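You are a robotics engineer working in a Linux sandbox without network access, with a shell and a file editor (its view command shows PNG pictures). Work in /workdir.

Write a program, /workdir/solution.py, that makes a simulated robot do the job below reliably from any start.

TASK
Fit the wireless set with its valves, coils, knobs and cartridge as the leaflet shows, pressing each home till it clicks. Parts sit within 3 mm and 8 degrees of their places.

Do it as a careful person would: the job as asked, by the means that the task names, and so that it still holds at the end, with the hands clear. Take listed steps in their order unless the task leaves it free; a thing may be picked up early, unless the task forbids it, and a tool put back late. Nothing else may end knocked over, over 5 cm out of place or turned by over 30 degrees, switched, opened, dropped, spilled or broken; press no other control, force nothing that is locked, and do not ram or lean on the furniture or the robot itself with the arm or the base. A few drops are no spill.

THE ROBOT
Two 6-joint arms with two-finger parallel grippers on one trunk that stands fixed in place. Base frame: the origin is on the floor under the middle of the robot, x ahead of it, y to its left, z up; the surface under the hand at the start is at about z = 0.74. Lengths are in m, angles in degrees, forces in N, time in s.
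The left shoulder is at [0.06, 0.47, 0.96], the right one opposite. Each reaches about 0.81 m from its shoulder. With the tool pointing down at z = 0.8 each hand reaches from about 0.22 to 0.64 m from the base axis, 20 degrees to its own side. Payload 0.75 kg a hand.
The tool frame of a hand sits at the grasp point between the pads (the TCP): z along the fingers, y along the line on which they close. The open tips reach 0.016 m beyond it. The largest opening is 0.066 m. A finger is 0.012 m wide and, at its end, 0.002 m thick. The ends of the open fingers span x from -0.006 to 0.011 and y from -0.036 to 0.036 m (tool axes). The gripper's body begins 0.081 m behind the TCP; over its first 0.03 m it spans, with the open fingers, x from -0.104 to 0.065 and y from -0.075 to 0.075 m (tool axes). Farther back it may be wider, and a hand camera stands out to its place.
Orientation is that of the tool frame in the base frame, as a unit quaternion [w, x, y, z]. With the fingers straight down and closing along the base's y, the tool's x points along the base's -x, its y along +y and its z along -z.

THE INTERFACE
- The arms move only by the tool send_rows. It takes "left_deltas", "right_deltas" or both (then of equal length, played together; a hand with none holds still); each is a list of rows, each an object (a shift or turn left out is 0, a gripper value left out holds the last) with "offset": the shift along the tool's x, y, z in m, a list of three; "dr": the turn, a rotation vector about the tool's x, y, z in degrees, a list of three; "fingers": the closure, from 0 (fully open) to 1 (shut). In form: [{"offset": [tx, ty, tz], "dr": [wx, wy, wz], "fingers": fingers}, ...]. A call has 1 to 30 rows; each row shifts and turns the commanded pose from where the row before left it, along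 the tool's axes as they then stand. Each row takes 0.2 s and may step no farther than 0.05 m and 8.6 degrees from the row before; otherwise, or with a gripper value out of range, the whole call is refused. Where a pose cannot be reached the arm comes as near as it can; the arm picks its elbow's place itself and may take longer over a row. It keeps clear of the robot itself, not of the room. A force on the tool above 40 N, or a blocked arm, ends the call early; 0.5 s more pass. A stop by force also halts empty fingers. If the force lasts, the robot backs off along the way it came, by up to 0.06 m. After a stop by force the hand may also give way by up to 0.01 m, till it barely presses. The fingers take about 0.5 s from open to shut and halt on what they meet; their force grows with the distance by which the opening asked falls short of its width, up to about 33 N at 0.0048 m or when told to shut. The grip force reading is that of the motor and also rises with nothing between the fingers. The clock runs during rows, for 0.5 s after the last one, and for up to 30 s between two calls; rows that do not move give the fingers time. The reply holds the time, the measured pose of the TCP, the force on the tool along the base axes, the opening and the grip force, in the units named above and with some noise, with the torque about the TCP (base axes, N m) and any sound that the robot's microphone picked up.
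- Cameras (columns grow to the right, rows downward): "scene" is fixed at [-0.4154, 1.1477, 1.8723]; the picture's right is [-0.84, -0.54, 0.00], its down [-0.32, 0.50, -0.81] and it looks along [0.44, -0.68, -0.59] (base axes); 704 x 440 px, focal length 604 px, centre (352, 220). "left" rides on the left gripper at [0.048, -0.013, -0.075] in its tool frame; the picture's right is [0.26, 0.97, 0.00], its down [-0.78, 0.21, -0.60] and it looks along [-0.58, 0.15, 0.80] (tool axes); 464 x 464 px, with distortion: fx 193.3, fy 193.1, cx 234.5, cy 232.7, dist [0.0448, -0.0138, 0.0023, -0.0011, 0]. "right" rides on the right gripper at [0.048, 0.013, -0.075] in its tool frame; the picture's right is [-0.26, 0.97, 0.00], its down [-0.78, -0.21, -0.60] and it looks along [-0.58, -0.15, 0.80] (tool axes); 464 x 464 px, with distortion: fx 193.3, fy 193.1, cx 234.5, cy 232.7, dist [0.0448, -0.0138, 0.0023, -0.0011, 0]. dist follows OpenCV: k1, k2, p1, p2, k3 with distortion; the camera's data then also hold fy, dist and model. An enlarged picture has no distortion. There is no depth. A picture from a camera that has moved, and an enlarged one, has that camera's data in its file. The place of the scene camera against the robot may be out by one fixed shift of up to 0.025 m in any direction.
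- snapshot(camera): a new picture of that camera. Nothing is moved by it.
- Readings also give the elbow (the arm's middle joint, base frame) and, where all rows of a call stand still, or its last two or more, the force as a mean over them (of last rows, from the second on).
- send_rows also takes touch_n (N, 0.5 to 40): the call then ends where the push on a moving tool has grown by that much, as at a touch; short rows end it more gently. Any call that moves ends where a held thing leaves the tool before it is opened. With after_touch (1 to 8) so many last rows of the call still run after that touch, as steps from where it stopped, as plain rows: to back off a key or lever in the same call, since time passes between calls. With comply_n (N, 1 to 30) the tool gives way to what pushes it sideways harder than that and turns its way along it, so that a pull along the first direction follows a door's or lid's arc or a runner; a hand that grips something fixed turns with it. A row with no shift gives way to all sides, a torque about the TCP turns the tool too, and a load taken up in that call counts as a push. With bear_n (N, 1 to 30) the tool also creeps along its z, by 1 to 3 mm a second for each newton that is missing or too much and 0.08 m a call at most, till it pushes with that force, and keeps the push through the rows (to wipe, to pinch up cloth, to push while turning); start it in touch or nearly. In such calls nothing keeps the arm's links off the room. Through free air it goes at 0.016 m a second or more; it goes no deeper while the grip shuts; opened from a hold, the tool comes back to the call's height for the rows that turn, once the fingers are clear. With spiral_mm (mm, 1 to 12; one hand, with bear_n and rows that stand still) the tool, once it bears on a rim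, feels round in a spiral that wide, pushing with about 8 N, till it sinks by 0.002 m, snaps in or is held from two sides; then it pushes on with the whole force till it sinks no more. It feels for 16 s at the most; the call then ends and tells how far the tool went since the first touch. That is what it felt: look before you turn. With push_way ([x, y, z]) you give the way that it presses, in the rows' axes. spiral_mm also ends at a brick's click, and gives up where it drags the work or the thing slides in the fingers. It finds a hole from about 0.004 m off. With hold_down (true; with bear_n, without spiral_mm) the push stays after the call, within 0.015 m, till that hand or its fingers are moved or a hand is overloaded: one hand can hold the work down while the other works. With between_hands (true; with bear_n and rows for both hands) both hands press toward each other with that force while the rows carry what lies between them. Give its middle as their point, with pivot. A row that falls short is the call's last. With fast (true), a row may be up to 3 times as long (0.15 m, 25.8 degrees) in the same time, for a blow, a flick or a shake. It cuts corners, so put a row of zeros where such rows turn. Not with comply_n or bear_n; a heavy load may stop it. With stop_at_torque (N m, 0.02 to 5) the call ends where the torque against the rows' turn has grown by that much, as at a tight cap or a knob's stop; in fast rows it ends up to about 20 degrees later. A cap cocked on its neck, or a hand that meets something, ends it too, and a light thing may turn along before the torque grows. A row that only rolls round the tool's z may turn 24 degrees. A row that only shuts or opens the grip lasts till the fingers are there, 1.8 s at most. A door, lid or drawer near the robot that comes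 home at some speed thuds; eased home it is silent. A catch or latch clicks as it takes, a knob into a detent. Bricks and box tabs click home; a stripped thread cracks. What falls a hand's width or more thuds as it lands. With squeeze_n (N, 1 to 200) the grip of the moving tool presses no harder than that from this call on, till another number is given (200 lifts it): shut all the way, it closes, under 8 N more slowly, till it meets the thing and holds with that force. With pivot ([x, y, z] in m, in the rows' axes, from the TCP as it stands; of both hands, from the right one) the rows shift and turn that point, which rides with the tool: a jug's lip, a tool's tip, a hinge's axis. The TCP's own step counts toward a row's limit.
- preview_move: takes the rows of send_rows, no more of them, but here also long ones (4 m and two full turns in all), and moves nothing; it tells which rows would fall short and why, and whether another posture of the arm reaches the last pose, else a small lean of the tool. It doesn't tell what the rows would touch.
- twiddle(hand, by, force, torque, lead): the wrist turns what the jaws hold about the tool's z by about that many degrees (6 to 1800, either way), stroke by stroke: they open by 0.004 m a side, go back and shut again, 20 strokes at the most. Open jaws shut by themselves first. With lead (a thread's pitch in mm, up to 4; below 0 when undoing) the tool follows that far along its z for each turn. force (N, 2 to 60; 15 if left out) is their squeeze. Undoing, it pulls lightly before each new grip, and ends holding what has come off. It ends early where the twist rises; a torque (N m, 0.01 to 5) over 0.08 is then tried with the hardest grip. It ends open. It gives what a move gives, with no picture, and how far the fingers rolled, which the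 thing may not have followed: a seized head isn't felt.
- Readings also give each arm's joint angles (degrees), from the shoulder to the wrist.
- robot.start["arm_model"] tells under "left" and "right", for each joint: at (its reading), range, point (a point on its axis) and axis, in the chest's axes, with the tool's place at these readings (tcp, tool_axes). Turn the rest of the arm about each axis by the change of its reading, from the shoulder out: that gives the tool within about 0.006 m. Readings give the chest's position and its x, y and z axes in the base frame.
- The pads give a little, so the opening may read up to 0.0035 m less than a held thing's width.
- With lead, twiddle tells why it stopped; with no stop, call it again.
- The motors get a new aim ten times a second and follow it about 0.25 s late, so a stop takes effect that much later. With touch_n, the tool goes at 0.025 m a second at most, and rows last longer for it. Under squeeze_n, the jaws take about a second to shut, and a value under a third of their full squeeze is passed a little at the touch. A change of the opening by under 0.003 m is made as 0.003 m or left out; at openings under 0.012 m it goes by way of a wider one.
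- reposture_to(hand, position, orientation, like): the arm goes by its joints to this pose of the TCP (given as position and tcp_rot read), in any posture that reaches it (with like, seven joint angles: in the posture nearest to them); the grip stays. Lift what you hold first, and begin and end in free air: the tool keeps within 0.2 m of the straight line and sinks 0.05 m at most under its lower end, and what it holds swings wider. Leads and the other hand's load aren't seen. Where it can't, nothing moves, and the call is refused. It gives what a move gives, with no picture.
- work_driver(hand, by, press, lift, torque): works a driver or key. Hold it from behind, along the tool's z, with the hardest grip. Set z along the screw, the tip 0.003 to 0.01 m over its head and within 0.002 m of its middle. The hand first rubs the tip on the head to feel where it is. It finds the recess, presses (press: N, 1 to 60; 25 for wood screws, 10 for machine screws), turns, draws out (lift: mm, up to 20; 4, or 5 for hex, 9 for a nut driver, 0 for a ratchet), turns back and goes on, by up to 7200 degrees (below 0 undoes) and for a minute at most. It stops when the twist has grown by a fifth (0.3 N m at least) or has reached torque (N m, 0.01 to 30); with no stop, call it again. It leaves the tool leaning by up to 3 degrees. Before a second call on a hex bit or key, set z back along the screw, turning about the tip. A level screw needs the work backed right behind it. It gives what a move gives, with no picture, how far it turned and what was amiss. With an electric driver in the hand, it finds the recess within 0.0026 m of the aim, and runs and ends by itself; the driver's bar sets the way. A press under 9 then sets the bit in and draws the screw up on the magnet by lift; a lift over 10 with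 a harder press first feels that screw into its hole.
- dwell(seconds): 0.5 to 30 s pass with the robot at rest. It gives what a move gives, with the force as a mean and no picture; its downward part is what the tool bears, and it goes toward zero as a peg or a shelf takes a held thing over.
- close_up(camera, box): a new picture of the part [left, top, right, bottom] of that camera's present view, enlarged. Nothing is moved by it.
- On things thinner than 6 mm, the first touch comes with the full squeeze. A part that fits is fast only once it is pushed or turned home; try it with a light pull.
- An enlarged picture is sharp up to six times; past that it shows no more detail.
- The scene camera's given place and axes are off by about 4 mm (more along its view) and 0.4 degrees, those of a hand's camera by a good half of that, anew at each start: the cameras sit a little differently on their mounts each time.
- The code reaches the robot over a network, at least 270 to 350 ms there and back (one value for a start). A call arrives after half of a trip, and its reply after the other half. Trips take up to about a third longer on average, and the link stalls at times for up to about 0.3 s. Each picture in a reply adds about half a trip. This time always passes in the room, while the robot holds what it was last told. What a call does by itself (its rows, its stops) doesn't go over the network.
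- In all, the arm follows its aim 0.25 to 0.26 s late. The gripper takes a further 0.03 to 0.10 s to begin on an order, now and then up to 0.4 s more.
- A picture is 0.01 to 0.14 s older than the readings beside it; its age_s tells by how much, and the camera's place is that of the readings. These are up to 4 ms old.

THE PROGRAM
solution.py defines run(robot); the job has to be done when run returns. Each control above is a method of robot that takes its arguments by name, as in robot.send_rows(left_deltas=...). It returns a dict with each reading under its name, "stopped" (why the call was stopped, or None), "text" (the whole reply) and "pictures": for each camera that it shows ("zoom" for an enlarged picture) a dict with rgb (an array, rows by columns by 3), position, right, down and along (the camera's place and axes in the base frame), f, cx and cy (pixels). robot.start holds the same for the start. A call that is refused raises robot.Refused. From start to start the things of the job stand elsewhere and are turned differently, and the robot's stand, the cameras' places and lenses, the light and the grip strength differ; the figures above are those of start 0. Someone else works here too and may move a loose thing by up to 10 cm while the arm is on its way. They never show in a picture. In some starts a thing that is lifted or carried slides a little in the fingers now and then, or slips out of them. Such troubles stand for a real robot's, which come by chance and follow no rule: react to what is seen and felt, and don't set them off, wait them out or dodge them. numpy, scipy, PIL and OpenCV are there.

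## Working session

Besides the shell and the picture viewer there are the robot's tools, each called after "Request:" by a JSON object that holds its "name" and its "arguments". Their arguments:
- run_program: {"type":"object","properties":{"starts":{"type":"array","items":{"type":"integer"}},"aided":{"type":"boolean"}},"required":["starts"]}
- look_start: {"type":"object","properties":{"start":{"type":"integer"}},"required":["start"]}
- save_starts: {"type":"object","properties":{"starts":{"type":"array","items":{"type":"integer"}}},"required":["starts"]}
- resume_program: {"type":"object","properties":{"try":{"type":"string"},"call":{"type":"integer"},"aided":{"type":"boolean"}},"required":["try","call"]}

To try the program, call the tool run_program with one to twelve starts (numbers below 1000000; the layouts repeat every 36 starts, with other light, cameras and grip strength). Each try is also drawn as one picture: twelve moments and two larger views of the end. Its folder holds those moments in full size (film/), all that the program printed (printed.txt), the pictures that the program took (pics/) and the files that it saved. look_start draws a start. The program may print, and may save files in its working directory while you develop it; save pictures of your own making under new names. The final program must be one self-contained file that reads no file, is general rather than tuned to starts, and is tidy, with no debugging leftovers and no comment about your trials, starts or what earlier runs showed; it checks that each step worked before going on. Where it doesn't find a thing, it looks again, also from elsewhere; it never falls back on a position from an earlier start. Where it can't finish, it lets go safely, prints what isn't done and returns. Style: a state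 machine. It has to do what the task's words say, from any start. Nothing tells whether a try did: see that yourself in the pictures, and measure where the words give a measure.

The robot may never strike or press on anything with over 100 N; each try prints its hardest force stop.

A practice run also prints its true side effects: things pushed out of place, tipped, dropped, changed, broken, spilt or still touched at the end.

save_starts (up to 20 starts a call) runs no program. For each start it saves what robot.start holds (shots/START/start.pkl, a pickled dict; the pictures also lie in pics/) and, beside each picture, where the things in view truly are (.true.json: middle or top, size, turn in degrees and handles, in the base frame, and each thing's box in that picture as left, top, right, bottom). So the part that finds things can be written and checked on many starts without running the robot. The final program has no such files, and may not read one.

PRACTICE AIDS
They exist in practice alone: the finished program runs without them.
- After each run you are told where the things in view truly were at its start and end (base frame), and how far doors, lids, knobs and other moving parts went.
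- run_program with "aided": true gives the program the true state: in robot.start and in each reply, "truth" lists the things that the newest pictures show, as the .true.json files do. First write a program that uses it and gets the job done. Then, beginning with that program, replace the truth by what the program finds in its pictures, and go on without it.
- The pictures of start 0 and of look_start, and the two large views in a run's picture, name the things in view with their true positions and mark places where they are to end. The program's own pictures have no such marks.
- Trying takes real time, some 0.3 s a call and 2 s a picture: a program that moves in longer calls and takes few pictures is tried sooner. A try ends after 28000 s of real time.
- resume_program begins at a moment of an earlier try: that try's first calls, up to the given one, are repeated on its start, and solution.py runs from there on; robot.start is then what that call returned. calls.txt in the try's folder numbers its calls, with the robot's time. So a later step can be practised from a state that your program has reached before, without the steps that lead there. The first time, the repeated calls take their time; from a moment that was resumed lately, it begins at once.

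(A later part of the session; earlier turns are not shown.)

```bash
cd /workdir && cat src/a_geom.py src/b_shapes.py src/c_models.py
```

```text
import cv2
import numpy as np
from scipy import ndimage
from scipy.optimize import least_squares
from scipy.spatial import ConvexHull
from scipy.spatial.transform import Rotation

MM = 0.001
DEG = np.pi / 180
TABLE_Z = 0.74
UP = np.array([0.0, 0.0, 1.0])


# ---------------------------------------------------------------- poses

def rot(axis, angle):
    """Turn(s) about the x, y or z axis (0, 1, 2)."""
    angle = np.asarray(angle, float)
    i, j = (axis + 1) % 3, (axis + 2) % 3
    R = np.zeros(angle.shape + (3, 3))
    R[..., axis, axis] = 1
    R[..., i, i] = R[..., j, j] = np.cos(angle)
    R[..., j, i] = np.sin(angle)
    R[..., i, j] = -np.sin(angle)
    return R


def pose(R=np.eye(3), p=(0, 0, 0)):
    R, p = np.asarray(R, float), np.asarray(p, float)
    T = np.zeros(np.broadcast_shapes(R.shape[:-2], p.shape[:-1]) + (4, 4))
    T[..., :3, :3], T[..., :3, 3], T[..., 3, 3] = R, p, 1
    return T


def shift(x=0.0, y=0.0, z=0.0):
    return pose(p=(x, y, z))


def moved(T, by):
    """The pose shifted along the axes it is given in."""
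    return pose(T[..., :3, :3], T[..., :3, 3] + by)


def inverse(T):
    R = np.swapaxes(T[..., :3, :3], -1, -2)
    return pose(R, -(R @ T[..., :3, 3:])[..., 0])


def apply(T, points):
    return np.asarray(points, float) @ np.swapaxes(T[..., :3, :3], -1, -2) + (
        T[..., None, :3, 3] if np.ndim(points) > 1 else T[..., :3, 3])


def from_step(step):
    """Pose from six numbers: a shift and a rotation vector."""
    return pose(Rotation.from_rotvec(step[..., 3:]).as_matrix(), step[..., :3])


def to_step(T):
    return np.concatenate([T[..., :3, 3], Rotation.from_matrix(T[..., :3, :3]).as_rotvec()], -1)


def between(A, B, parts):
    """Poses on the straight way from A to B, at the given fractions."""
    return A @ from_step(np.outer(parts, to_step(inverse(A) @ B)))


def norm(v):
    return np.linalg.norm(v, axis=-1)


def unit(v):
    return v / np.maximum(norm(v), 1e-12)[..., None]


def heading(v):
    return np.arctan2(v[..., 1], v[..., 0])


def wrap(angle, period=2 * np.pi):
    return (angle + period / 2) % period - period / 2


# ---------------------------------------------------------------- kinematics

UPPER_ARM = np.array([0.05955, 0.0, 0.3])
FOREARM, HAND = 0.3, 0.1997
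LINK_TO_TOOL = np.array([[0.0, 0, 1], [0, 1, 0], [-1, 0, 0]])
Q_LOW = np.array([-150, -95, 24, -168, 12, -168]) * DEG
Q_HIGH = np.array([150, 67, 170, 168, 118, 168]) * DEG


def links(shoulder, q):
    """Tool pose, elbow, wrist and the six joint axes for joint angles q."""
    R, axes = np.eye(3), []
    for n, (axis, zero) in enumerate(zip((2, 1, 1, 0, 1, 0), (0, 0, -np.pi / 2, 0, 0, 0))):
        R = R @ rot(axis, q[..., n] + zero)
        axes.append(R[..., axis])
        if n == 1:
            elbow = shoulder + R @ UPPER_ARM
    wrist = elbow + FOREARM * axes[3]
    return pose(R @ LINK_TO_TOOL, wrist + HAND * axes[5]), elbow, wrist, np.stack(axes, -2)


def forward(shoulder, q):
    return links(shoulder, q)[0]


def solve(shoulder, T):
    """Joint angles (elbow up, wrist bent forward) for tool poses; NaN where out of reach."""
    w = T[..., :3, 3] - HAND * T[..., :3, 2] - shoulder
    upper, kink = norm(UPPER_ARM), np.arctan2(UPPER_ARM[0], UPPER_ARM[2])
    with np.errstate(invalid="ignore"):
        bend = np.arccos((norm(w) ** 2 - upper ** 2 - FOREARM ** 2) / (2 * upper * FOREARM))
    q0, q2 = heading(w), bend + kink
    q1 = (np.arctan2(norm(w[..., :2]), w[..., 2]) - kink
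          - np.arctan2(FOREARM * np.sin(bend), upper + FOREARM * np.cos(bend)))
    M = np.swapaxes(rot(2, q0) @ rot(1, q1 + q2 - np.pi / 2), -1, -2) @ T[..., :3, :3] @ LINK_TO_TOOL.T
    return np.stack([q0, q1, q2, np.arctan2(M[..., 1, 0], -M[..., 2, 0]),
                     np.arccos(np.clip(M[..., 0, 0], -1, 1)), np.arctan2(M[..., 0, 1], M[..., 0, 2])], -1)


def joint_margin(q):
    """Angle to the nearest joint limit; negative beyond a limit or out of reach."""
    return np.nan_to_num(np.minimum(q - Q_LOW, Q_HIGH - q).min(-1), nan=-1.0)


# ---------------------------------------------------------------- shapes and their outlines

def tone(rgb):
    """Colours on a log scale, where light and colour cast only add a constant."""
    return np.log(np.asarray(rgb, np.float32) + 12)


WOOD, PINE, PANEL = tone((170, 122, 72)), tone((225, 185, 115)), tone((78, 76, 70))
IVORY, HOLE, BLACK = tone((220, 214, 192)), tone((30, 27, 22)), tone((50, 48, 45))
RED, GREEN, YELLOW = tone((180, 55, 55)), tone((66, 120, 66)), tone((190, 140, 38))
BRASS, STEEL = tone((200, 158, 45)), tone((135, 130, 120))
BROWN, GLASS = tone((92, 52, 38)), tone((112, 102, 86))


def hue(tones):
    """Red against green, green against blue, and brightness."""
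    return tones @ np.array([[1, -1, 0], [0, 1, -1], [1 / 3] * 3], np.float32).T


CLASSES = {"wood": (WOOD, 0.07, 0.12, 0.3), "pine": (PINE, 0.05, 0.1, 0.2), "red": (RED, 0.25, 0.15, 0.5),
           "green": (GREEN, 0.2, 0.2, 0.5), "yellow": (YELLOW, 0.12, 0.25, 0.5), "brown": (BROWN, 0.15, 0.12, 0.35),
           "grey": (PANEL, 0.09, 0.12, 0.45), "white": (IVORY, 0.09, 0.12, 0.3)}


def box(x, y, z):
    return np.array([(a, b, c) for a in x for b in y for c in z], float)


def lathe(profile, at=(0, 0), sides=24, axis=2):
    """Points of a turned solid; the profile lists (radius, height)."""
    a = (np.arange(sides) + 0.5) * 2 * np.pi / sides
    points = np.concatenate([np.stack([at[0] + r * np.cos(a), at[1] + r * np.sin(a), 0 * a + h], 1)
                             for r, h in profile])
    return np.roll(points, axis + 1, 1)


def decal(outline, z):
    return np.array([(x, y, z + dz) for x, y in outline for dz in (0.0, 0.03)])


def dot(at, radius, z):
    return lathe([(radius, z), (radius, z + 0.03)], at, 16)


class Shape:
    """A rigid thing made of convex solids, each given as (points in mm, colour, weight of its outline)."""

    def __init__(self, solids):
        planes, rows = [], []
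        for index, (points, _, weight) in enumerate(solids):
            points = np.asarray(points, float) * MM
            hull = ConvexHull(points)
            planes.append(np.unique(hull.equations.round(7), axis=0))
            pitch = np.clip(norm(np.ptp(points, axis=0)) / 30, 0.6 * MM, 4 * MM)
            for face, corners in enumerate(hull.simplices if weight else []):
                for k, other in enumerate(hull.neighbors[face]):
                    n1, n2 = hull.equations[face, :3], hull.equations[other, :3]
                    a, b = points[np.delete(corners, k)]
                    length = norm(b - a)
                    if other > face and n1 @ n2 < 0.9999 and length > 0.1 * MM:
                        count = int(np.ceil(length / pitch))
                        rows += [np.r_[a + (b - a) * (i + 0.5) / count, (b - a) / count, n1, n2, index, weight]
                                 for i in range(count)]
        self.planes = np.concatenate(planes).astype(np.float32)
        self.first_plane = np.cumsum([0] + [len(p) for p in planes[:-1]])
        self.colours = np.array([colour for _, colour, _ in solids])
        self.corners = np.concatenate([points for points, _, _ in solids]) * MM
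        rows = np.array(rows).reshape(-1, 14)
        self.points, self.spans, self.face_a, self.face_b = np.split(rows[:, :12], 4, 1)
        self.owner, self.weights = rows[:, 12].astype(int), rows[:, 13]

    def outline(self, eye):
        """Which edge samples lie on the silhouette of their solid."""
        sight = eye - self.points
        return np.flatnonzero(np.sum(sight * self.face_a, 1) * np.sum(sight * self.face_b, 1) < 0)

    def first_hit(self, eye, targets):
        """For rays from eye: the fraction of the way to each target where they meet a solid, and its colour."""
        outside = (self.planes[:, :3] @ eye + self.planes[:, 3]).astype(np.float32)
        slope = (targets - eye).astype(np.float32) @ self.planes[:, :3].T
        slope[np.abs(slope) < 1e-9] = 1e-9
        t = -outside / slope
        enter = np.maximum.reduceat(np.where(slope < 0, t, 0), self.first_plane, 1)
        leave = np.minimum.reduceat(np.where(slope > 0, t, np.inf), self.first_plane, 1)
        enter[enter >= leave] = np.inf
        return enter.min(1), self.colours[enter.argmin(1)]


class View:
    """A picture without distortion and the pose T of its camera (x right, y down, z ahead)."""

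    def __init__(self, picture):
        self.rgb = np.asarray(picture["rgb"])
        self.f, self.centre = picture["f"], np.array([picture["cx"], picture["cy"]]) - 0.5
        axes = np.array([picture["right"], picture["down"], picture["along"]]).T
        self.T = pose(Rotation.from_matrix(axes).as_matrix(), picture["position"])
        self.size = np.array(self.rgb.shape[1::-1])
        self.layers = {}

    def tones(self, blur):
        if blur not in self.layers:
            self.layers[blur] = tone(cv2.GaussianBlur(self.rgb.astype(np.float32), (0, 0), blur))
        return self.layers[blur]

    def likeness(self, names):
        """For each pixel, how surely it has one of these colours; the table top sets the white balance."""
        if "classes" not in self.layers:
            hues = hue(self.tones(0.7))
            cast = hues[::4, ::4].reshape(-1, 3) - hue(WOOD)
            wooden = np.all(np.abs(cast) < (0.15, 0.2, 0.6), 1)
            hues = hues - (np.median(cast[wooden], 0) if wooden.mean() > 0.05 else 0)
            odds = {name: np.exp(-0.5 * np.sum(((hues - hue(colour)) / np.float32(spread)) ** 2, -1))
                    for name, (colour, *spread) in CLASSES.items()}
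            total = sum(odds.values()) + 0.003
            self.layers["classes"] = {name: layer / total for name, layer in odds.items()}
        return sum(self.layers["classes"][name] for name in names.split())

    def covered(self, others):
        """The pixels that these shapes take up."""
        grid = np.stack(np.meshgrid(*(np.arange(1.5, n, 4) for n in self.size)), -1)
        far = self.T[:3, 3] + self.rays(grid.reshape(-1, 2))
        hit = np.zeros(len(far), bool)
        for shape, T in others:
            hit |= shape.first_hit(apply(inverse(T), self.T[:3, 3]), apply(inverse(T), far))[0] < np.inf
        return cv2.resize(ndimage.binary_dilation(hit.reshape(grid.shape[:2])).astype(np.uint8), tuple(self.size)) > 0

    def read_off(self, layer, points):
        """The layer's values where these points are seen; NaN outside the picture."""
        seen = apply(inverse(self.T), points.reshape(-1, 3))
        pixels = np.rint(self.pixels(seen))
        inside = self.holds(pixels) & (seen[:, 2] > 0.02)
        column, row = (pixels * inside[:, None]).astype(int).T
        return np.where(inside, layer[row, column], np.nan).reshape(points.shape[:-1])

    def pixels(self, points):
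        """Pixels of points in the camera's frame."""
        return self.centre + self.f * points[..., :2] / np.maximum(points[..., 2:], 1e-3)

    def project(self, points):
        return self.pixels(apply(inverse(self.T), points))

    def rays(self, pixels):
        flat = (np.asarray(pixels, float) - self.centre) / self.f
        return np.concatenate([flat, np.ones(flat.shape[:-1] + (1,))], -1) @ self.T[:3, :3].T

    def holds(self, pixels, border=0):
        return np.all((pixels >= border) & (pixels <= self.size - 1 - border), -1)

    def sample(self, pixels, blur):
        grid = pixels.reshape(len(pixels), -1, 2).astype(np.float32)
        values = cv2.remap(self.tones(blur), grid, None, cv2.INTER_LINEAR, borderMode=cv2.BORDER_REPLICATE)
        return values.reshape(pixels.shape[:-1] + (3,))


class Edges:
    """The outline of a shape as a view should show it, with the contrast expected across each sample."""

    def __init__(self, view, shape, T, others=(), spacing=2.5):
        to_camera = inverse(view.T) @ T
        eye = inverse(to_camera)[:3, 3]
        keep = shape.outline(eye)
        seen = apply(to_camera, shape.points[keep])
        keep = keep[(seen[:, 2] > 0.02) & view.holds(view.pixels(seen), 3)]
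        points, spans = shape.points[keep], shape.spans[keep]
        length = norm(view.pixels(apply(to_camera, points + spans / 2))
                      - view.pixels(apply(to_camera, points - spans / 2)))
        spaced = np.diff(np.floor(np.cumsum(np.minimum(length / spacing, 1))), prepend=0) > 0
        keep, points, spans = keep[spaced], points[spaced], spans[spaced]
        out = unit(np.cross(points - eye, spans))
        out *= np.sign(np.sum(out * (shape.face_a[keep] + shape.face_b[keep]), 1))[:, None]
        beside = apply(T, points + out * (1.5 * norm(points - eye) / view.f)[:, None])
        depth, behind = np.full(len(keep), np.inf), np.tile(WOOD, (len(keep), 1))
        for other, where in [(shape, T), *others] if len(keep) else []:
            back = inverse(where)
            hit, colour = other.first_hit(apply(back, view.T[:3, 3]), apply(back, beside))
            behind[hit < depth], depth = colour[hit < depth], np.minimum(hit, depth)
        contrast = shape.colours[shape.owner[keep]] - behind
        light = contrast.mean(1, keepdims=True)
        probe = contrast - light + 0.12 * light
        strength = np.sum(probe * contrast, 1)
        good = (depth > 1 - 8 / view.f) & (strength > 0.03)
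        self.view, self.points, self.owner = view, points[good], shape.owner[keep][good]
        self.probe = (probe / np.maximum(strength, 0.03)[:, None])[good].astype(np.float32)
        self.weights = (shape.weights[keep] * np.clip(length[spaced] / spacing, 1, 3))[good]
        self.pixels_per_metre = view.f / np.median(norm(self.points - eye)) if good.any() else 0.0
        here = self.pixels(T)
        self.along = unit(view.pixels(apply(to_camera, self.points + 0.1 * spans[good])) - here)
        self.normals = self.along[:, ::-1] * (1, -1)
        outward = view.pixels(apply(to_camera, self.points + 1e-4 * out[good])) - here
        self.normals *= np.sign(np.sum(self.normals * outward, 1))[:, None]

    def thin_out(self, count):
        every = 1 + len(self.points) // count
        for name in ("points", "owner", "probe", "weights", "along", "normals"):
            setattr(self, name, getattr(self, name)[::every])

    def pixels(self, T):
        return self.view.pixels(apply(inverse(self.view.T) @ T, self.points))

    def agreement(self, pixels, blur):
        """How much of the expected contrast is there (0 to 1), for sets of pixels of the samples."""
        reach = 1.5 * blur * self.normals
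        step = self.view.sample(pixels - reach, blur) - self.view.sample(pixels + reach, blur)
        return np.clip(np.sum(step * self.probe, -1) / 0.6, -0.3, 1)

    def search(self, T, reach):
        """The best edge within reach (pixels) across each sample, and how sure it is."""
        blur = 0.7 if reach < 7 else 1.4
        offsets = blur * np.arange(-np.ceil(reach / blur) - 2, np.ceil(reach / blur) + 3)
        start = self.pixels(T)
        grid = start[:, None] + offsets[None, :, None] * self.normals[:, None]
< truncated lines 339-377 >
                width = np.maximum(0.7, tight * scale)
                trust = sure * weights / (1 + (miss / width) ** 2) ** 2 / (3 * width) ** 2
                self.stiffness = (slope * trust) @ slope.T + prior
                state = state - np.linalg.solve(self.stiffness, (slope * trust) @ miss + prior @ state)
            self.T = frame @ from_step(state) @ local
        self.met = (sure > 0.3) & (np.abs(miss) < 1.5)
        self.owner = np.concatenate([e.owner for e in self.edges])
        self.count, self.support = int(self.met.sum()), float(np.average(self.met, weights=weights))

    def support_of(self, solids):
        """The share of these solids' outline that was found, and how many samples of it were in view."""
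        chosen = np.isin(self.owner, solids) if self.edges else np.zeros(0, bool)
        return (float(self.met[chosen].mean()) if chosen.any() else 0.0), int(chosen.sum())


def seek(view, shape, guess, spread, others, frame):
    """The pose near the guess at which the outline agrees best, by a random search that narrows step by step."""
    random, local, best = np.random.default_rng(0), inverse(frame) @ guess, np.zeros((1, 6))
    edges, score = Edges(view, shape, guess, others, spacing=3), np.zeros(1)
    edges.thin_out(160)
    if len(edges.points) < 8:
        return guess, 0.0
    for scale, count in ((1, 2000), (0.5, 1000), (0.3, 700), (0.17, 500), (0.1, 500)):
        trials = best[random.integers(len(best), size=count)] + random.normal(size=(count, 6)) * spread * scale
        pixels = edges.pixels(frame @ from_step(trials) @ local)
        blur = float(np.clip(np.round(0.25 * scale * max(spread[:3]) * edges.pixels_per_metre), 1, 8))
        score = np.average(edges.agreement(pixels, blur), 1, edges.weights) - 0.004 * norm(trials / spread) ** 2
        best = trials[np.argsort(-score)[:int(25 * scale) + 2]]
    return frame @ from_step(best[0]) @ local, float(score.max())


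# ---------------------------------------------------------------- what things look like (mm)

PANEL_Z, SOCKET_Z = 66, 78
COIL_SOCKETS = {"red coil": (-152, 45), "green coil": (-103, 45)}
VALVE_SOCKETS = [(-20, 50), (55, 50), (130, 50)]
SPINDLES = [(-105, -45), (105, -45)]
CLIPS = (0, -45)
COIL_PINS = [(0, -9), (0, 9)]
VALVE_PINS = [(x, y) for x in (-7, 7) for y in (-7, 7)]


def socket_solids(at, half, pins, colour):
    x, y = at
    body = box((x - half[0], x + half[0]), (y - half[1], y + half[1]), (PANEL_Z, SOCKET_Z))
    return [(body, colour, 1)] + [(dot((x + a, y + b), 2.3, SOCKET_Z), HOLE, 1) for a, b in pins]


def set_shape():
    solids = [(box((-190, 190), (-105, 105), (0, 8)), BROWN, 0), (box((-184, 184), (-99, 99), (8, 64)), BROWN, 0),
              (box((-177.7, 177.7), (-92.7, 92.7), (PANEL_Z - 0.1, PANEL_Z)), PANEL, 0.3)]
    solids += socket_solids(COIL_SOCKETS["red coil"], (11, 19), COIL_PINS, RED)
    solids += socket_solids(COIL_SOCKETS["green coil"], (11, 19), COIL_PINS, GREEN)
    for at in VALVE_SOCKETS:
        solids += socket_solids(at, (18, 18), VALVE_PINS, IVORY)
    for x, y in SPINDLES:
        solids += [(decal([(x - 4.2, -6.9), (x + 4.2, -6.9), (x, -14.3)], PANEL_Z), IVORY, 1),
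                   (lathe([(8.85, PANEL_Z), (8.85, 68.5)], (x, y)), BRASS, 0.5),
                   (lathe([(2.95, 68.5), (2.95, 81), (1.6, 84)], (x, y), 12), BRASS, 0.5)]
    clip = [box((14.6, 22.7), (-9.8, 9.8), (PANEL_Z, 69.6)), box((24.6, 26.4), (-5.6, 5.6), (PANEL_Z, 76.8)),
            box((15.8, 21.4), (6.45, 9.35), (69.6, 76.1)), box((15.8, 21.4), (-9.35, -6.45), (69.6, 76.1))]
    return Shape(solids + [(points * (side, 1, 1) + (*CLIPS, 0), BRASS, 0.5) for points in clip for side in (-1, 1)])


def pin_solids(pins, length):
    return [(lathe([(0.5, -length), (1.8, 3 - length), (1.8, 0)], at, 10), BRASS, 1) for at in pins]


def valve_shape():
    return Shape(pin_solids(VALVE_PINS, 12) + [
        (lathe([(15, 0), (15, 21.5)], sides=32), BROWN, 1),
        (lathe([(12.5, 21.5), (18.8, 48), (19.3, 55), (14.7, 71.5)]), GLASS, 0.3),
        (lathe([(14.5, 71.5), (11.5, 81), (5, 87.5)]), STEEL, 0.1)])


def coil_shape(colour):
    ring = np.stack(np.split(lathe([(r, x) for r in (12.8, 27) for x in (-7.85, 7.85)], (0, 41.3), 24, 0), 4), 1)
    return Shape(pin_solids(COIL_PINS, 12) + [(box((-8.1, 8.1), (-16.3, 16.3), (0, 16.7)), BLACK, 1)]
                 + [(np.vstack([ring[k - 1], ring[k]]), colour, 1) for k in range(24)])


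def knob_shape():
    ticks = [decal([(r, w) for r in (22.5 if k % 3 else 21.4, 26.6) for w in (-0.45, 0.45)], 4.25) @ rot(2, k * 10 * DEG).T
             for k in range(36)]
    return Shape([(lathe([(28, 0), (28, 4.25)], sides=36), BLACK, 1), (lathe([(15.3, 4.25), (15.3, 23)]), BLACK, 1)]
                 + [(tick, IVORY, 0.4) for tick in ticks])


def cartridge_shape():
    return Shape([(lathe([(5.37, -14.45), (5.37, 14.45)], axis=0), YELLOW, 1)]
                 + [(lathe([(5.87, 14.45 * side), (5.87, 22.8 * side)], axis=0), STEEL, 0.6) for side in (-1, 1)])


def block_shape(length, breadth, height):
    return Shape([(box((-length / 2, length / 2), (-breadth / 2, breadth / 2), (0, height)), PINE, 1)])


def gripper_shape(width):
    """Everything of the hand that may hide things from its camera."""
    half = width / 2 / MM
    sections = [(17, (-6.5, 6.5), 0, 2.5), (-25, (-19, 16), 3.6, 15), (-54, (-30, 28), 6.2, 27), (-80, (-22, 22), 9, 29)]
    fingers = [np.concatenate([box(x, (side * (half + inner), side * (half + outer)), (z,))
                               for z, x, inner, outer in sections]) for side in (-1, 1)]
    return Shape([(points, BLACK, 0) for points in fingers + [box((-36, 24), (-77, 77), (-140, -79))]])


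# ---------------------------------------------------------------- kinds of things

DOWN = np.diag([-1.0, 1.0, -1.0])


def slab(x, y, z):
    """A box as an obstacle: its pose, half sizes and corner radius."""
    low, high = np.array([x, y, z], float).T * MM
    return pose(p=(low + high) / 2), (high - low) / 2, 0.0


def drum(radius, span, at=(0, 0), axis=2):
    """A cylinder as an obstacle."""
    T = pose(np.roll(np.eye(3), axis + 1, 0), np.roll([*at, np.mean(span)], axis + 1) * MM)
    return T, np.array([0, 0, np.ptp(span) / 2]) * MM, radius * MM


def turns(axis, degrees):
    return rot(axis, np.asarray(degrees, float) * DEG)


def combined(*factors):
    """All products of one turn from each factor."""
    product = np.eye(3)[None]
    for factor in factors:
        product = (product[:, None] @ np.reshape(factor, (1, -1, 3, 3))).reshape(-1, 3, 3)
    return product


def rim(half_x, half_y, z):
    """Points along the sides of a rectangle."""
    t = np.linspace(-0.9, 0.9, 5)
    return np.vstack([box(t * half_x, (-half_y, half_y), (z,)), box((-half_x, half_x), t * half_y, (z,))])


class Kind:
    """What one kind of thing looks like and how much room it takes.

    probes are groups of points with the colours that they should show, the most telling group first;
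    lying are the turns in which it usually lies, apart from its heading.
    """

    def __init__(self, name, shape, bulk, probes, headings, count=1, lying=np.eye(3), pitch=8 * MM):
        self.name, self.shape, self.bulk, self.count, self.pitch = name, shape, bulk, count, pitch
        self.probes = [(names, np.asarray(points, float) * MM) for names, points in probes]
        self.lying, self.headings = np.reshape(lying, (-1, 3, 3)), turns(2, headings)
        self.envelope = Shape([(shape.corners / MM, BLACK, 0)])
        self.middle = (shape.corners.min(0) + shape.corners.max(0)) / 2
        self.size = 2 * norm(shape.corners - self.middle).max()
        self.spins = np.eye(3)[None]

    def resting(self, R, floor=TABLE_Z):
        """Poses with these turns that touch the floor, with the middle over the origin."""
        lowest = (self.shape.corners @ R[..., 2, :, None])[..., 0].min(-1)
        return pose(R, np.concatenate([-(R @ self.middle)[..., :2], (floor - lowest)[..., None]], -1))


class Part(Kind):
    """A kind that goes into the set.

    seats are its places (mm), entered straight down over the length travel; symmetry are the turns that leave it
    the same; spins are turns that only its small features tell apart; grips list (turn of the tool, held point,
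    its depth along the fingers, the width there, cost at the seat); balls cover it while it is carried.
    """

    def __init__(self, *basics, seats, travel, symmetry, spins, odd, grips, balls, tip=0, push_width=0, catch=1.5,
                 axis=2, **options):
        super().__init__(*basics, pitch=4 * MM, **options)
        self.seats, self.travel, self.catch, self.axis = pose(p=np.array(seats) * MM), travel * MM, catch * MM, axis
        self.tip, self.top, self.push_width = tip * MM * UP, self.shape.corners[:, 2].max() * UP, push_width * MM
        self.symmetry, self.spins, self.odd, self.balls = pose(symmetry), spins, odd, np.array(balls, float) * MM
        R, point, depth, width, cost = (np.array(column, float) for column in zip(*grips))
        self.grips = self.symmetry[:, None] @ pose(R, (point - R[..., 2] * depth[:, None]) * MM)
        self.widths, self.costs = width * MM, cost


def leaning(lean, R=np.eye(3)):
    return R @ rot(1, -lean * DEG) @ DOWN


def carrying(R=np.eye(3)):
    """Turns of the tool over a part that lies on its side, with the camera at either end."""
    return [leaning(lean, R) @ rot(2, half_turn) for lean in (50, 70, 90, 110, 130) for half_turn in (0, np.pi)]


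def block_kind(name, length, breadth, height):
    x, y = length / 2, breadth / 2
    return Kind(name, block_shape(length, breadth, height), [slab((-x, x), (-y, y), (0, height))],
                [("pine", rim(x - 6, y - 6, height)), ("wood", rim(x + 12, y + 12, height / 2))], range(0, 180, 6),
                pitch=np.clip(breadth / 9, 4, 8) * MM)


def coil_kind(name, colour):
    return Part(name, coil_shape(colour), [drum(26.8, (-9, 9), (0, 41.5), 0), slab((-8, 8), (-16, 16), (-8, 16))],
                [(name.split()[0], lathe([(20, 0)], (0, 41.5), 12, 0)), ("grey", box((-3,), (-10, 0, 10), (4, 10))),
                 ("wood pine", lathe([(37, 0)], (0, 41.5), 10, 0)[:5])],
                range(0, 360, 12), lying=turns(1, 91), seats=[(*COIL_SOCKETS[name], SOCKET_Z)], travel=11.3, tip=-11.3,
                symmetry=turns(2, (0, 180)), spins=np.eye(3)[None],
                odd=combined(turns(1, (0, 25, 50, 70)), turns(0, range(-90, 91, 30))),
                grips=[(leaning(lean, turns(0, swing)), (-2, 0, 41.5), 10, 51, (abs(lean - 50) + abs(swing)) / 60)
                       for lean in (10, 25, 40, 50, 60, 70, 80) for swing in (-36, 0, 36)]
                + [(R, (-2, 0, 41.5), 10, 51, np.inf) for swing in (-36, 0, 36) for R in carrying(turns(0, swing))]
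                + [(R, (-1, 0, 8), 10, 32, np.inf) for R in carrying()],
                balls=[(0, y, z, 12) for y, z in ((-8, 0), (8, 0), (-14, 30), (14, 30), (-14, 52), (14, 52))])


RADIO = Kind("set", set_shape(),
             [slab((-190, 190), (-105, 105), (0, 8)), slab((-184, 184), (-99, 99), (0, PANEL_Z)),
              slab((-163, -92), (26, 64), (0, SOCKET_Z))]
             + [slab((x - 18, x + 18), (y - 18, y + 18), (0, SOCKET_Z)) for x, y in VALVE_SOCKETS]
             + [drum(3, (0, 84), at) for at in SPINDLES] + [slab(x, (-55, -35), (0, 77)) for x in ((-26, -15), (15, 26))],
             [("red", box((-157, -147), (33, 45, 57), (SOCKET_Z,))), ("green", box((-108, -98), (33, 45, 57), (SOCKET_Z,))),
              ("white", box((-30, -10, 45, 65, 120, 140), (38, 62), (SOCKET_Z,))),
              ("grey", box((-160, -65, 17, 92, 163), (-70, 5, 80), (PANEL_Z,)))], range(0, 360, 3), pitch=6 * MM)

LEAFLET = Kind("leaflet", Shape([(box((0, 190), (-210, 210), (0,)).tolist() + [(141, -210, 265), (141, 210, 265)], IVORY, 1)]),
               [(pose(rot(1, 28 * DEG), np.array([141, 0, 95]) * MM), np.array([80, 212, 150]) * MM, 0.0)],
               [("white grey", box((8, 16), np.linspace(-195, 195, 9), (20,))),
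                ("wood pine", box((-14,), np.linspace(-195, 195, 9), (0,))),
                ("wood pine", box((0, 15), (-228, 228), (0,)))], range(-18, 19, 2))

BLOCKS = [block_kind("coil block", 150, 80, 25), block_kind("valve block", 210, 70, 25),
          block_kind("cartridge rest", 50, 30, 12)]

CARTRIDGE = Part("cartridge", cartridge_shape(), [drum(6, (-23, 23), axis=0)],
                 [("yellow", box((-10, -5, 0, 5, 10), (-1.5, 1.5), (0,))), ("grey white", box((-18, 18), (-1, 1), (1,))),
                  ("wood pine", box((-18, 0, 18), (-14, 14), (0,)))],
                 range(0, 180, 10), seats=[(*CLIPS, 76)], travel=6.3, push_width=4, catch=1.1, axis=0,
                 symmetry=combined(turns(2, (0, 180)), turns(0, range(0, 360, 15))), spins=np.eye(3)[None],
                 odd=turns(1, (-30, -15, 0, 15, 30, 90)),
                 grips=[(leaning(lean), (0, 0, 0), 12.5, 11, abs(lean + 15) / 40) for lean in (-25, -15, 0, 15, 25)]
                 + [(leaning(lean), (0, 0, 0), 14, 11, np.inf) for lean in (-35, 40)],
                 balls=[(x, 0, 0, 6) for x in (-18, 0, 18)])

KNOB = Part("knob", knob_shape(), [drum(28, (0, 4)), drum(15.5, (0, 23))],
            [("grey white", np.vstack([lathe([(r, 4)], sides=r // 2) for r in (10, 20)])),
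             ("wood pine", lathe([(37, 2)], sides=14))],
            [0], count=2, seats=[(*at, 69) for at in SPINDLES], travel=14,
            symmetry=turns(2, range(0, 360, 15)), spins=turns(2, range(-14, 15, 2)),
            odd=turns(1, (0, 20, 40, 65, 90, 124, 180)),
            grips=[(leaning(lean), (0, 0, 14), 9, 30.5, abs(lean - 10) / 60) for lean in range(-20, 51, 10)],
            balls=[(*point[:2], 4, 7) for point in lathe([(22, 0)], sides=8)])

VALVE = Part("valve", valve_shape(), [drum(10, (-12, 0)), drum(15, (0, 84)), drum(19, (42, 64))],
             [("brown", box((0,), (-7, 0, 7), (5, 10, 16))), ("grey white", box((0,), (-6, 6), (32, 43, 54, 65, 76))),
              ("wood pine", box((8,), (-31, 31), (5, 30, 55, 80)))],
             range(0, 360, 10), count=3, lying=combined(turns(1, 86), turns(2, (0, 30, 60))), seats=[(*at, SOCKET_Z) for at in VALVE_SOCKETS],
             travel=11.3, tip=-11.3, push_width=8, symmetry=turns(2, range(0, 360, 90)), spins=turns(2, range(-45, 45, 6)),
             odd=turns(1, (0, 30, 55, 86, 120)),
             grips=[(leaning(lean, turns(2, spin)), (0, 0, 53), 6, 38, abs(lean - 50) / 60)
                    for lean in (40, 50, 60, 70, 80) for spin in range(0, 90, 10)]
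             + [(R, (0, 0, z), 8, width, np.inf) for z, width in ((53, 38), (12, 30))
                for spin in range(0, 90, 15) for R in carrying(turns(2, spin))],
             balls=[(0, 0, -3, 11), (0, 0, 12, 16), (0, 0, 50, 19), (0, 0, 73, 15)])

STEPS = [[CARTRIDGE], [KNOB], [coil_kind("red coil", RED), coil_kind("green coil", GREEN)], [VALVE]]
PARTS = [kind for step in STEPS for kind in step]
KINDS = [RADIO, LEAFLET] + BLOCKS + PARTS
```

```bash
cd /workdir && sed -n 205,258p src/b_shapes.py; cat src/d_arm.py src/e_find.py
```

```text
        return np.clip(np.sum(step * self.probe, -1) / 0.6, -0.3, 1)

    def search(self, T, reach):
        """The best edge within reach (pixels) across each sample, and how sure it is."""
        blur = 0.7 if reach < 7 else 1.4
        offsets = blur * np.arange(-np.ceil(reach / blur) - 2, np.ceil(reach / blur) + 3)
        start = self.pixels(T)
        grid = start[:, None] + offsets[None, :, None] * self.normals[:, None]
        colours = sum(self.view.sample(grid + side * self.along[:, None], blur) for side in (-1.2, 0, 1.2)) / 3
        level = np.einsum("nkc,nc->nk", colours, self.probe)
        fall = (level[:, :-2] - level[:, 2:]) * 1.6
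        peak = (fall[:, 1:-1] >= fall[:, :-2]) & (fall[:, 1:-1] >= fall[:, 2:])
        merit = np.minimum(fall[:, 1:-1], 1) * peak * np.exp(-0.5 * (offsets[2:-2] / (0.8 * reach)) ** 2)
        best, rows = merit.argmax(1) + 1, np.arange(len(start))
        sure = np.clip((fall[rows, best] - 0.12) / 0.3, 0, 1) * peak[rows, best - 1]
        near = np.exp(colours[rows[:, None], np.clip(best[:, None] + np.arange(-2, 5), 0, len(offsets) - 1)])
        drop = np.einsum("nkc,nc->nk", near[:, :-1] - near[:, 1:], self.probe / near.mean(1))
        drop = np.clip(drop - 0.35 * drop.max(1, keepdims=True), 1e-6, None)
        offset = offsets[best + 1] + blur * drop @ np.arange(-2.5, 3) / drop.sum(1)
        return start + offset[:, None] * self.normals, sure


class Fit:
    """A shape's pose, fitted to its outline in views.

    spread is the doubt of the guess along and about the axes of frame, the shape's own by default.
    """

    def __init__(self, views, shape, guess, spread, others=(), reach=4 * MM, frame=None, start=None):
        frame = guess if frame is None else frame
        local, prior = inverse(frame) @ guess, np.diag(1 / np.asarray(spread, float) ** 2)
        self.T = guess if start is None else start
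        self.count, self.support, self.edges, self.stiffness = 0, 0.0, [], prior
        state = to_step(inverse(frame) @ self.T @ inverse(local))
        for narrowing in (1, 0.6, 0.3, 0.15, 0):
            self.edges = [e for e in (Edges(v, shape, self.T, others) for v in views) if len(e.points) > 3]
            if not self.edges:
                return
            reaches = [max(2.5, narrowing * reach * e.pixels_per_metre) for e in self.edges]
            found = [e.search(self.T, r) for e, r in zip(self.edges, reaches)]
            sure, weights = np.concatenate([s for _, s in found]), np.concatenate([e.weights for e in self.edges])
            scale = np.concatenate([np.full(len(e.points), r) for e, r in zip(self.edges, reaches)])
            for tight in (0.6, 0.35, 0.2, 0.2):
                trials = frame @ from_step(state + np.vstack([np.zeros(6), 1e-5 * np.eye(6)])) @ local
                misses = np.concatenate([np.sum((e.pixels(trials) - at) * e.normals, -1)
                                         for e, (at, _) in zip(self.edges, found)], 1)
                miss, slope = misses[0], (misses[1:] - misses[0]) / 1e-5
                width = np.maximum(0.7, tight * scale)
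                trust = sure * weights / (1 + (miss / width) ** 2) ** 2 / (3 * width) ** 2
                self.stiffness = (slope * trust) @ slope.T + prior
                state = state - np.linalg.solve(self.stiffness, (slope * trust) @ miss + prior @ state)
            self.T = frame @ from_step(state) @ local
        self.met = (sure > 0.3) & (np.abs(miss) < 1.5)
        self.owner = np.concatenate([e.owner for e in self.edges])


# ---------------------------------------------------------------- one arm

class Trouble(Exception):
    """A step did not work; the state machine looks again and retries."""


OPEN = 66 * MM
ROW_TIME = 0.2
FAST, SLOW, CREEP = 0.16, 0.06, 0.015
SAG = np.array([0, -0.6, -0.7, 0, -0.3, 0]) * DEG
FRICTION = np.array([0.22, 0.58, 0.37, 0.11, 0.08, 0.2]) * DEG
STIFFNESS = np.array([55, 265, 227, 70, 90, 10.4])
HARD_LOW = np.array([-170, -100, 15, -174, 6, -174]) * DEG
HARD_HIGH = np.array([170, 69.5, 175, 174, 125, 174]) * DEG


class Arm:
    """Moves by joint angles. q are true angles: the readings plus the errors that calibration has found."""

    def __init__(self, robot, side):
        sign = 1 if side == "right" else -1
        self.robot, self.side = robot, side
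        self.shoulder = np.array([0.06, -0.47 * sign, 0.96])
        self.signs = np.array([sign, 1, 1, sign, 1, sign])
        self.nominal_mount = pose(rot(2, (90 + 14.85 * sign) * DEG) @ rot(0, -36.65 * DEG),
                                  np.array([47.7, 12.7 * sign, -75]) * MM)
        self.errors = np.zeros(12)
        self.sounds = []
        self.note(robot.start)
        droop = self.read[1] + self.read[2] + self.read[4] - np.pi
        self.aim = self.read - np.clip(droop, 0, 2 * DEG) * SAG / SAG.sum()
        self.lead = SAG.copy()

    def note(self, reply):
        """Take the readings over; the position refines the rounded joint angles."""
        q = np.delete(reply[self.side + "_joint angles"], 2) * DEG * self.signs
        J = self.jacobian(q)[:3]
        miss = reply[self.side + "_position"] - forward(self.shoulder, q)[:3, 3]
        self.read = q + J.T @ np.linalg.solve(J @ J.T + 0.01 * np.eye(3), miss)
        self.width, self.time = reply[self.side + "_width"], reply["time"]
        self.force = np.array(reply.get(self.side + "_mean force", reply[self.side + "_wrist_force"]))

    def jacobian(self, q, point=None):
        T, elbow, wrist, axes = links(self.shoulder, q)
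        pivots = np.array([self.shoulder, self.shoulder, elbow, wrist, wrist, wrist])
        return np.c_[np.cross(axes, (T[:3, 3] if point is None else point) - pivots), axes].T

    @property
    def q(self):
        return self.read + self.errors[:6]

    @property
    def tool(self):
        return forward(self.shoulder, self.q)

    @property
    def mount(self):
        return self.nominal_mount @ from_step(self.errors[6:])

    def camera(self, read, errors):
        return forward(self.shoulder, read + errors[:6]) @ self.nominal_mount @ from_step(errors[6:])

    @property
    def clicked(self):
        return any("snap" in sound or "click" in sound for sound in self.sounds)

    def call(self, control, **arguments):
        try:
            reply = control(**arguments)
        except self.robot.Refused as refusal:
            raise Trouble(f"a call was refused: {refusal}") from None
        self.sounds += [line for line in reply["text"].splitlines() if line.startswith("heard")]
        return reply

    def send(self, rows, **options):
        reply = self.call(self.robot.send_rows, **{self.side + "_deltas": rows}, **options)
        self.note(reply)
        if reply["stopped"] or "out of reach" in reply["text"]:
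            self.aim = self.read.copy()
            raise Trouble(f"the {self.side} arm was stopped: {reply['stopped'] or 'out of reach'}")

    def play(self, aims):
        """One row for each set of joint aims."""
        aims = np.clip(aims, HARD_LOW, HARD_HIGH)
        for first in range(0, len(aims), 30):
            poses = forward(self.shoulder, np.vstack([self.aim, aims[first:first + 30]]))
            self.aim = aims[first:first + 30][-1]
            self.send([{"offset": step[:3].tolist(), "dr": (step[3:] / DEG).tolist()}
                       for step in to_step(inverse(poses[:-1]) @ poses[1:])])

    def glide(self, path, speed=FAST):
        """Follow a path of joint angles from here, leading each joint by its sag and friction."""
        corners = np.vstack([self.q, path])
        fine = np.concatenate([np.linspace(a, b, 20, endpoint=False) for a, b in zip(corners, corners[1:])]
                              + [corners[-1:]])
        poses = forward(self.shoulder, fine)
        steps = to_step(inverse(poses[:-1]) @ poses[1:])
        turn = np.maximum(norm(steps[:, 3:]), np.abs(np.diff(fine, axis=0)).max(1))
        rows = np.r_[0, np.cumsum(np.maximum(norm(steps[:, :3]), turn * 0.28) / (speed * ROW_TIME) + 1e-9)]
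        count = int(np.ceil(rows[-1]))
        marks = np.r_[0, 0.4, np.arange(1, count), count - 0.4, count] * rows[-1] / count
        points = np.stack([np.interp(marks, rows, angles) for angles in fine.T], 1)
        way = np.diff(points, axis=0)
        way = np.clip(way / np.maximum(0.1 * np.abs(way).max(1, keepdims=True), 1e-9), -1, 1)
        aims = points[1:] - self.errors[:6] + self.lead + FRICTION * way
        self.play(np.vstack([aims, aims[-1]]))
        self.learn(way[-1] * (np.abs(way[-1]) == 1) * (np.abs(corners[-1] - corners[-2]) > 2 * FRICTION))

    def learn(self, way):
        """Update the sag: a joint that has just turned this way trails its aim by its friction."""
        trail = self.aim - self.read
        lead = np.where(way != 0, trail - way * FRICTION, np.clip(self.lead, trail - FRICTION, trail + FRICTION))
        self.lead = np.clip(lead, SAG - 1.5 * DEG, SAG + 1.5 * DEG)

    def steer(self, point, goal, free=True):
        """Shift a point of the hand (tool frame) to the goal.

        The commanded turn stays as it is, since the motors follow pure shifts best; friction is allowed for.
        """
        start, here = self.read.copy(), apply(self.tool, point)
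        J, spread = self.jacobian(self.q, here)[:3], np.linalg.inv(self.jacobian(self.aim))[:, :3]
        by = np.zeros(3)
        for _ in range(150):
            pull = self.aim + spread @ by - self.lead - start
            turn = pull - np.clip(pull, -FRICTION, FRICTION)
            by += 0.5 * (goal - here - J @ turn)
        rows = int(np.ceil(norm(goal - here) / (SLOW * ROW_TIME)))
        aims = solve(self.shoulder, moved(forward(self.shoulder, self.aim), np.outer(np.arange(1, rows + 1) / rows, by)))
        if not np.isfinite(aims).all() or norm(by) > norm(goal - here) + 0.03:
            raise Trouble(f"the {self.side} arm cannot reach there")
        self.play(np.vstack([aims, aims[-1]]))
        if free:
            self.learn(np.sign(turn) * ((self.read - start) * np.sign(turn) > 0.06 * DEG))
        return apply(self.tool, point) - goal

    def slant(self):
        """A sideways part for a descent, such that all big joints keep turning and their friction is known."""
        sides = 0.35 * rot(2, np.arange(0, 360, 10) * DEG)[:, 0]
        rates = (UP + sides) @ np.linalg.inv(self.jacobian(self.q))[:3, :3].T
        return sides[np.argmax(np.min(np.abs(rates) * (1, 1, 0.7), 1))]

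    def press(self, point, force):
        """Push straight down at a point of the hand.

        Each joint's aim leads by its share of the force; only the shoulder is driven past its friction.
        """
        give = self.jacobian(self.q, apply(self.tool, point))[:3].T @ (-force * UP) / STIFFNESS
        aim = self.read + self.lead + give + np.clip(give, -FRICTION, FRICTION) * (np.arange(6) == 1)
        self.play(np.vstack([np.linspace(self.aim, aim, 4)[1:], aim, aim]))

    def bear_down(self, point, most, way):
        """Press ever harder, till something clicks or the point has sunk that far."""
        start = apply(self.tool, point)
        for force in range(7, most + 1, 3):
            if self.clicked or apply(self.tool, point)[2] < start[2] - way:
                break
            self.press(point, force)
            say('      press', force, (apply(self.tool, point) - start) / MM, self.force)

    def ease_off(self, height):
        """Stop pressing and go straight up."""
        self.press(np.zeros(3), 0)
        self.steer(np.zeros(3), self.tool[:3, 3] + height * UP)

    def rise(self, height):
        """Go up, or as much up as the joints allow."""
        if height:
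            step = np.linalg.lstsq(np.vstack([self.jacobian(self.q) * np.repeat([1, 0.2], 3)[:, None], 0.02 * np.eye(6)]),
                                   np.r_[height * UP, np.zeros(9)], rcond=None)[0]
            self.glide([self.q + step], SLOW)

    def joints_for(self, T):
        q = solve(self.shoulder, T)
        if not np.all((q - self.errors[:6] > HARD_LOW) & (q - self.errors[:6] < HARD_HIGH)):
            raise Trouble(f"the {self.side} arm cannot reach there")
        return q

    def straight(self, T, speed=SLOW):
        self.glide(self.joints_for(between(self.tool, T, np.linspace(0, 1, 7)[1:])), speed)

    def grip(self, width, **options):
        self.send([{"fingers": float(np.clip(1 - width / OPEN, 0, 1))}], **options)

    def look(self, at=None, size=0.0):
        """The camera's whole view, or an enlarged one of that size round a point."""
        camera, frame = self.camera(self.read, self.errors), np.array([0, 0, 464, 464])
        if at is not None:
            spot = apply(inverse(camera), at)
            half = np.clip(193 * size / 2 / max(spot[2], 0.03), 39, 232)
            middle = np.clip(232 + 193 * spot[:2] / max(spot[2], 0.03), half, 464 - half)
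            frame = np.r_[middle - half, middle + half].round()
        view = View(self.call(self.robot.close_up, camera=self.side, box=[int(n) for n in frame])["pictures"]["zoom"])
        view.T, view.arm, view.read, view.width = camera, self, self.read.copy(), self.width
        return view


class Calibration:
    """The arms' joint and camera errors and the set's place, from all sightings of the set."""

    ARM_DOUBT = np.r_[np.array([1.5, 1.5, 1.5, 3, 2, 3]) * DEG, [2 * MM] * 3, [0.25 * DEG] * 3]
    MODEL_DOUBT = np.r_[[0.8 * MM] * 3, [0.2 * DEG] * 3]

    def __init__(self, arms):
        self.arms, self.sightings, self.places = arms, [], []

    @staticmethod
    def standing(place):
        return pose(rot(2, place[..., 2]), place * (1, 1, 0) + TABLE_Z * UP)

    @property
    def T(self):
        return self.standing(self.places[-1])

    def add(self, view, fit, set_moved=False):
        if set_moved or not self.places:
            self.places.append(np.r_[fit.T[:2, 3], heading(fit.T[:3, 0])])
        camera = inverse(fit.T) @ view.T
        R, p = camera[:3, :3], camera[:3, 3]
        carry = np.block([[R, np.cross(p, R.T).T], [np.zeros((3, 3)), R]]) * self.MODEL_DOUBT
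        whiten = np.linalg.inv(np.linalg.cholesky(np.linalg.inv(fit.stiffness) + carry @ carry.T))
        self.sightings.append((self.arms.index(view.arm), len(self.places) - 1, view.read, inverse(camera), whiten))
        which, place, read, seen, whiten = (np.array(column) for column in zip(*self.sightings))

        def residuals(x):
            errors = x[:24].reshape(2, 12)
            cameras = np.stack([arm.camera(read, e) for arm, e in zip(self.arms, errors)])[which, np.arange(len(read))]
            miss = to_step(inverse(self.standing(x[24:].reshape(-1, 3)[place])) @ cameras @ seen)
            miss = (whiten @ miss[..., None])[..., 0]
            miss /= (1 + (norm(miss)[:, None] / 5) ** 2) ** 0.3
            return np.r_[miss.ravel(), (errors / self.ARM_DOUBT).ravel()]

        x = least_squares(residuals, np.concatenate([arm.errors for arm in self.arms] + self.places),
                          x_scale=0.01, max_nfev=30).x
        self.arms[0].errors, self.arms[1].errors, self.places = x[:12], x[12:24], list(x[24:].reshape(-1, 3))


# ---------------------------------------------------------------- finding things in pictures

def colour_score(view, kind, poses, hidden):
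    """How well the kind's probes show their colours at these poses, and the share of each group that is in sight."""
    score, sight = 1.0, []
    for names, points in kind.probes:
        values = view.read_off(np.where(hidden, np.nan, view.likeness(names)), apply(poses, points))
        seen = np.isfinite(values).mean(-1)
        score = score * (np.nan_to_num(values).mean(-1) + 0.5 * (1 - seen))
        sight.append(seen)
    return score ** (1 / len(kind.probes)), np.array(sight)


def candidates(view, kind, hidden, area, odd=False, floor=TABLE_Z):
    """Poses within the area (x0, x1, y0, y1) at which the colours suggest a thing of this kind, best first."""
    names, points = kind.probes[0]
    rests = kind.resting(combined(turns(2, range(0, 360, 20)), kind.odd) if odd else kind.headings @ kind.lying[0], floor)
    keys = apply(rests, points.mean(0))
    grid = np.stack(np.meshgrid(np.arange(*area[:2], kind.pitch), np.arange(*area[2:], kind.pitch), [0]), -1)[:, :, 0]
    key_colour = np.nan_to_num(view.read_off(view.likeness(names) * ~hidden, grid + keys[:, 2].mean() * UP))
    seeds = grid[ndimage.uniform_filter(key_colour, int(25 * MM / kind.pitch) | 1) > 0.18]
    seeds = seeds[::1 + len(seeds) * len(rests) // 150000]
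    poses = moved(rests, seeds[:, None] - keys * (1, 1, 0)).reshape(-1, 4, 4)
    score, sight = colour_score(view, kind, poses, hidden)
    good = np.flatnonzero((score > (0.45 if odd else 0.6)) & (sight.min(0) > 0.3))
    poses, found = poses[good[np.argsort(-score[good])]], []
    while len(poses) and len(found) <= kind.count:
        found.append(poses[0])
        poses = poses[norm(apply(poses, kind.middle) - apply(poses[0], kind.middle)) > 0.35 * kind.size]
    return found


def level_frame(kind, T):
    """Upright axes at the thing's middle, with x along its own z axis if that lies flat."""
    along = T[:3, 2] if abs(T[2, 2]) < 0.8 else T[:3, 0]
    return pose(rot(2, heading(along)), apply(T, kind.middle))


def merit(fit):
    return fit.support * min(fit.count / 60, 1)


def match(views, kind, guess, spread, others, frame=None, spun=True):
    """A kind's pose in views taken from one place; spread is the doubt of the guess along and about frame."""
    frame, spread = level_frame(kind, guess) if frame is None else frame, np.array(spread) * np.repeat([MM, DEG], 3)
    start = seek(views[0], kind.shape, guess, spread, others, frame)[0]
    fit = Fit(views, kind.shape, guess, spread, others, 0.3 * spread[:3].max(), frame, start)
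    if spun and len(kind.spins) > 1:
        spins = pose(kind.spins)
        outlines = [Edges(views[-1], kind.shape, fit.T @ spin, others) for spin in spins]
        spin = spins[np.argmax([np.sum(e.agreement(e.pixels(fit.T @ spin), 1.4) - 0.3) if len(e.points) > 3 else 0
                                for e, spin in zip(outlines, spins)])]
        guess, fit.T = guess @ spin, fit.T @ spin
    return Fit(views, kind.shape, guess, spread, others, 0.15 * spread[:3].max(), frame, fit.T)


def match_seated(views, kind, place, others):
    """The pose of a part that stands upright in its seat, at whatever height."""
    heights = np.arange(-1 * MM, kind.travel + 1 * MM, 0.4 * MM)
    poses = place @ pose((kind.spins if kind is KNOB else np.eye(3)[None])[:, None], heights[:, None] * UP).reshape(-1, 4, 4)
    edges = Edges(views[-1], kind.shape, moved(place, 2 * MM * UP), others)
    best = np.average(edges.agreement(edges.pixels(poses), 1.4), 1, edges.weights).argmax() if len(edges.points) > 3 else 0
    return Fit(views, kind.shape, poses[best], np.repeat([0.5 * MM, 3 * MM, 2 * DEG], (2, 1, 3)), others, 1.2 * MM)
```

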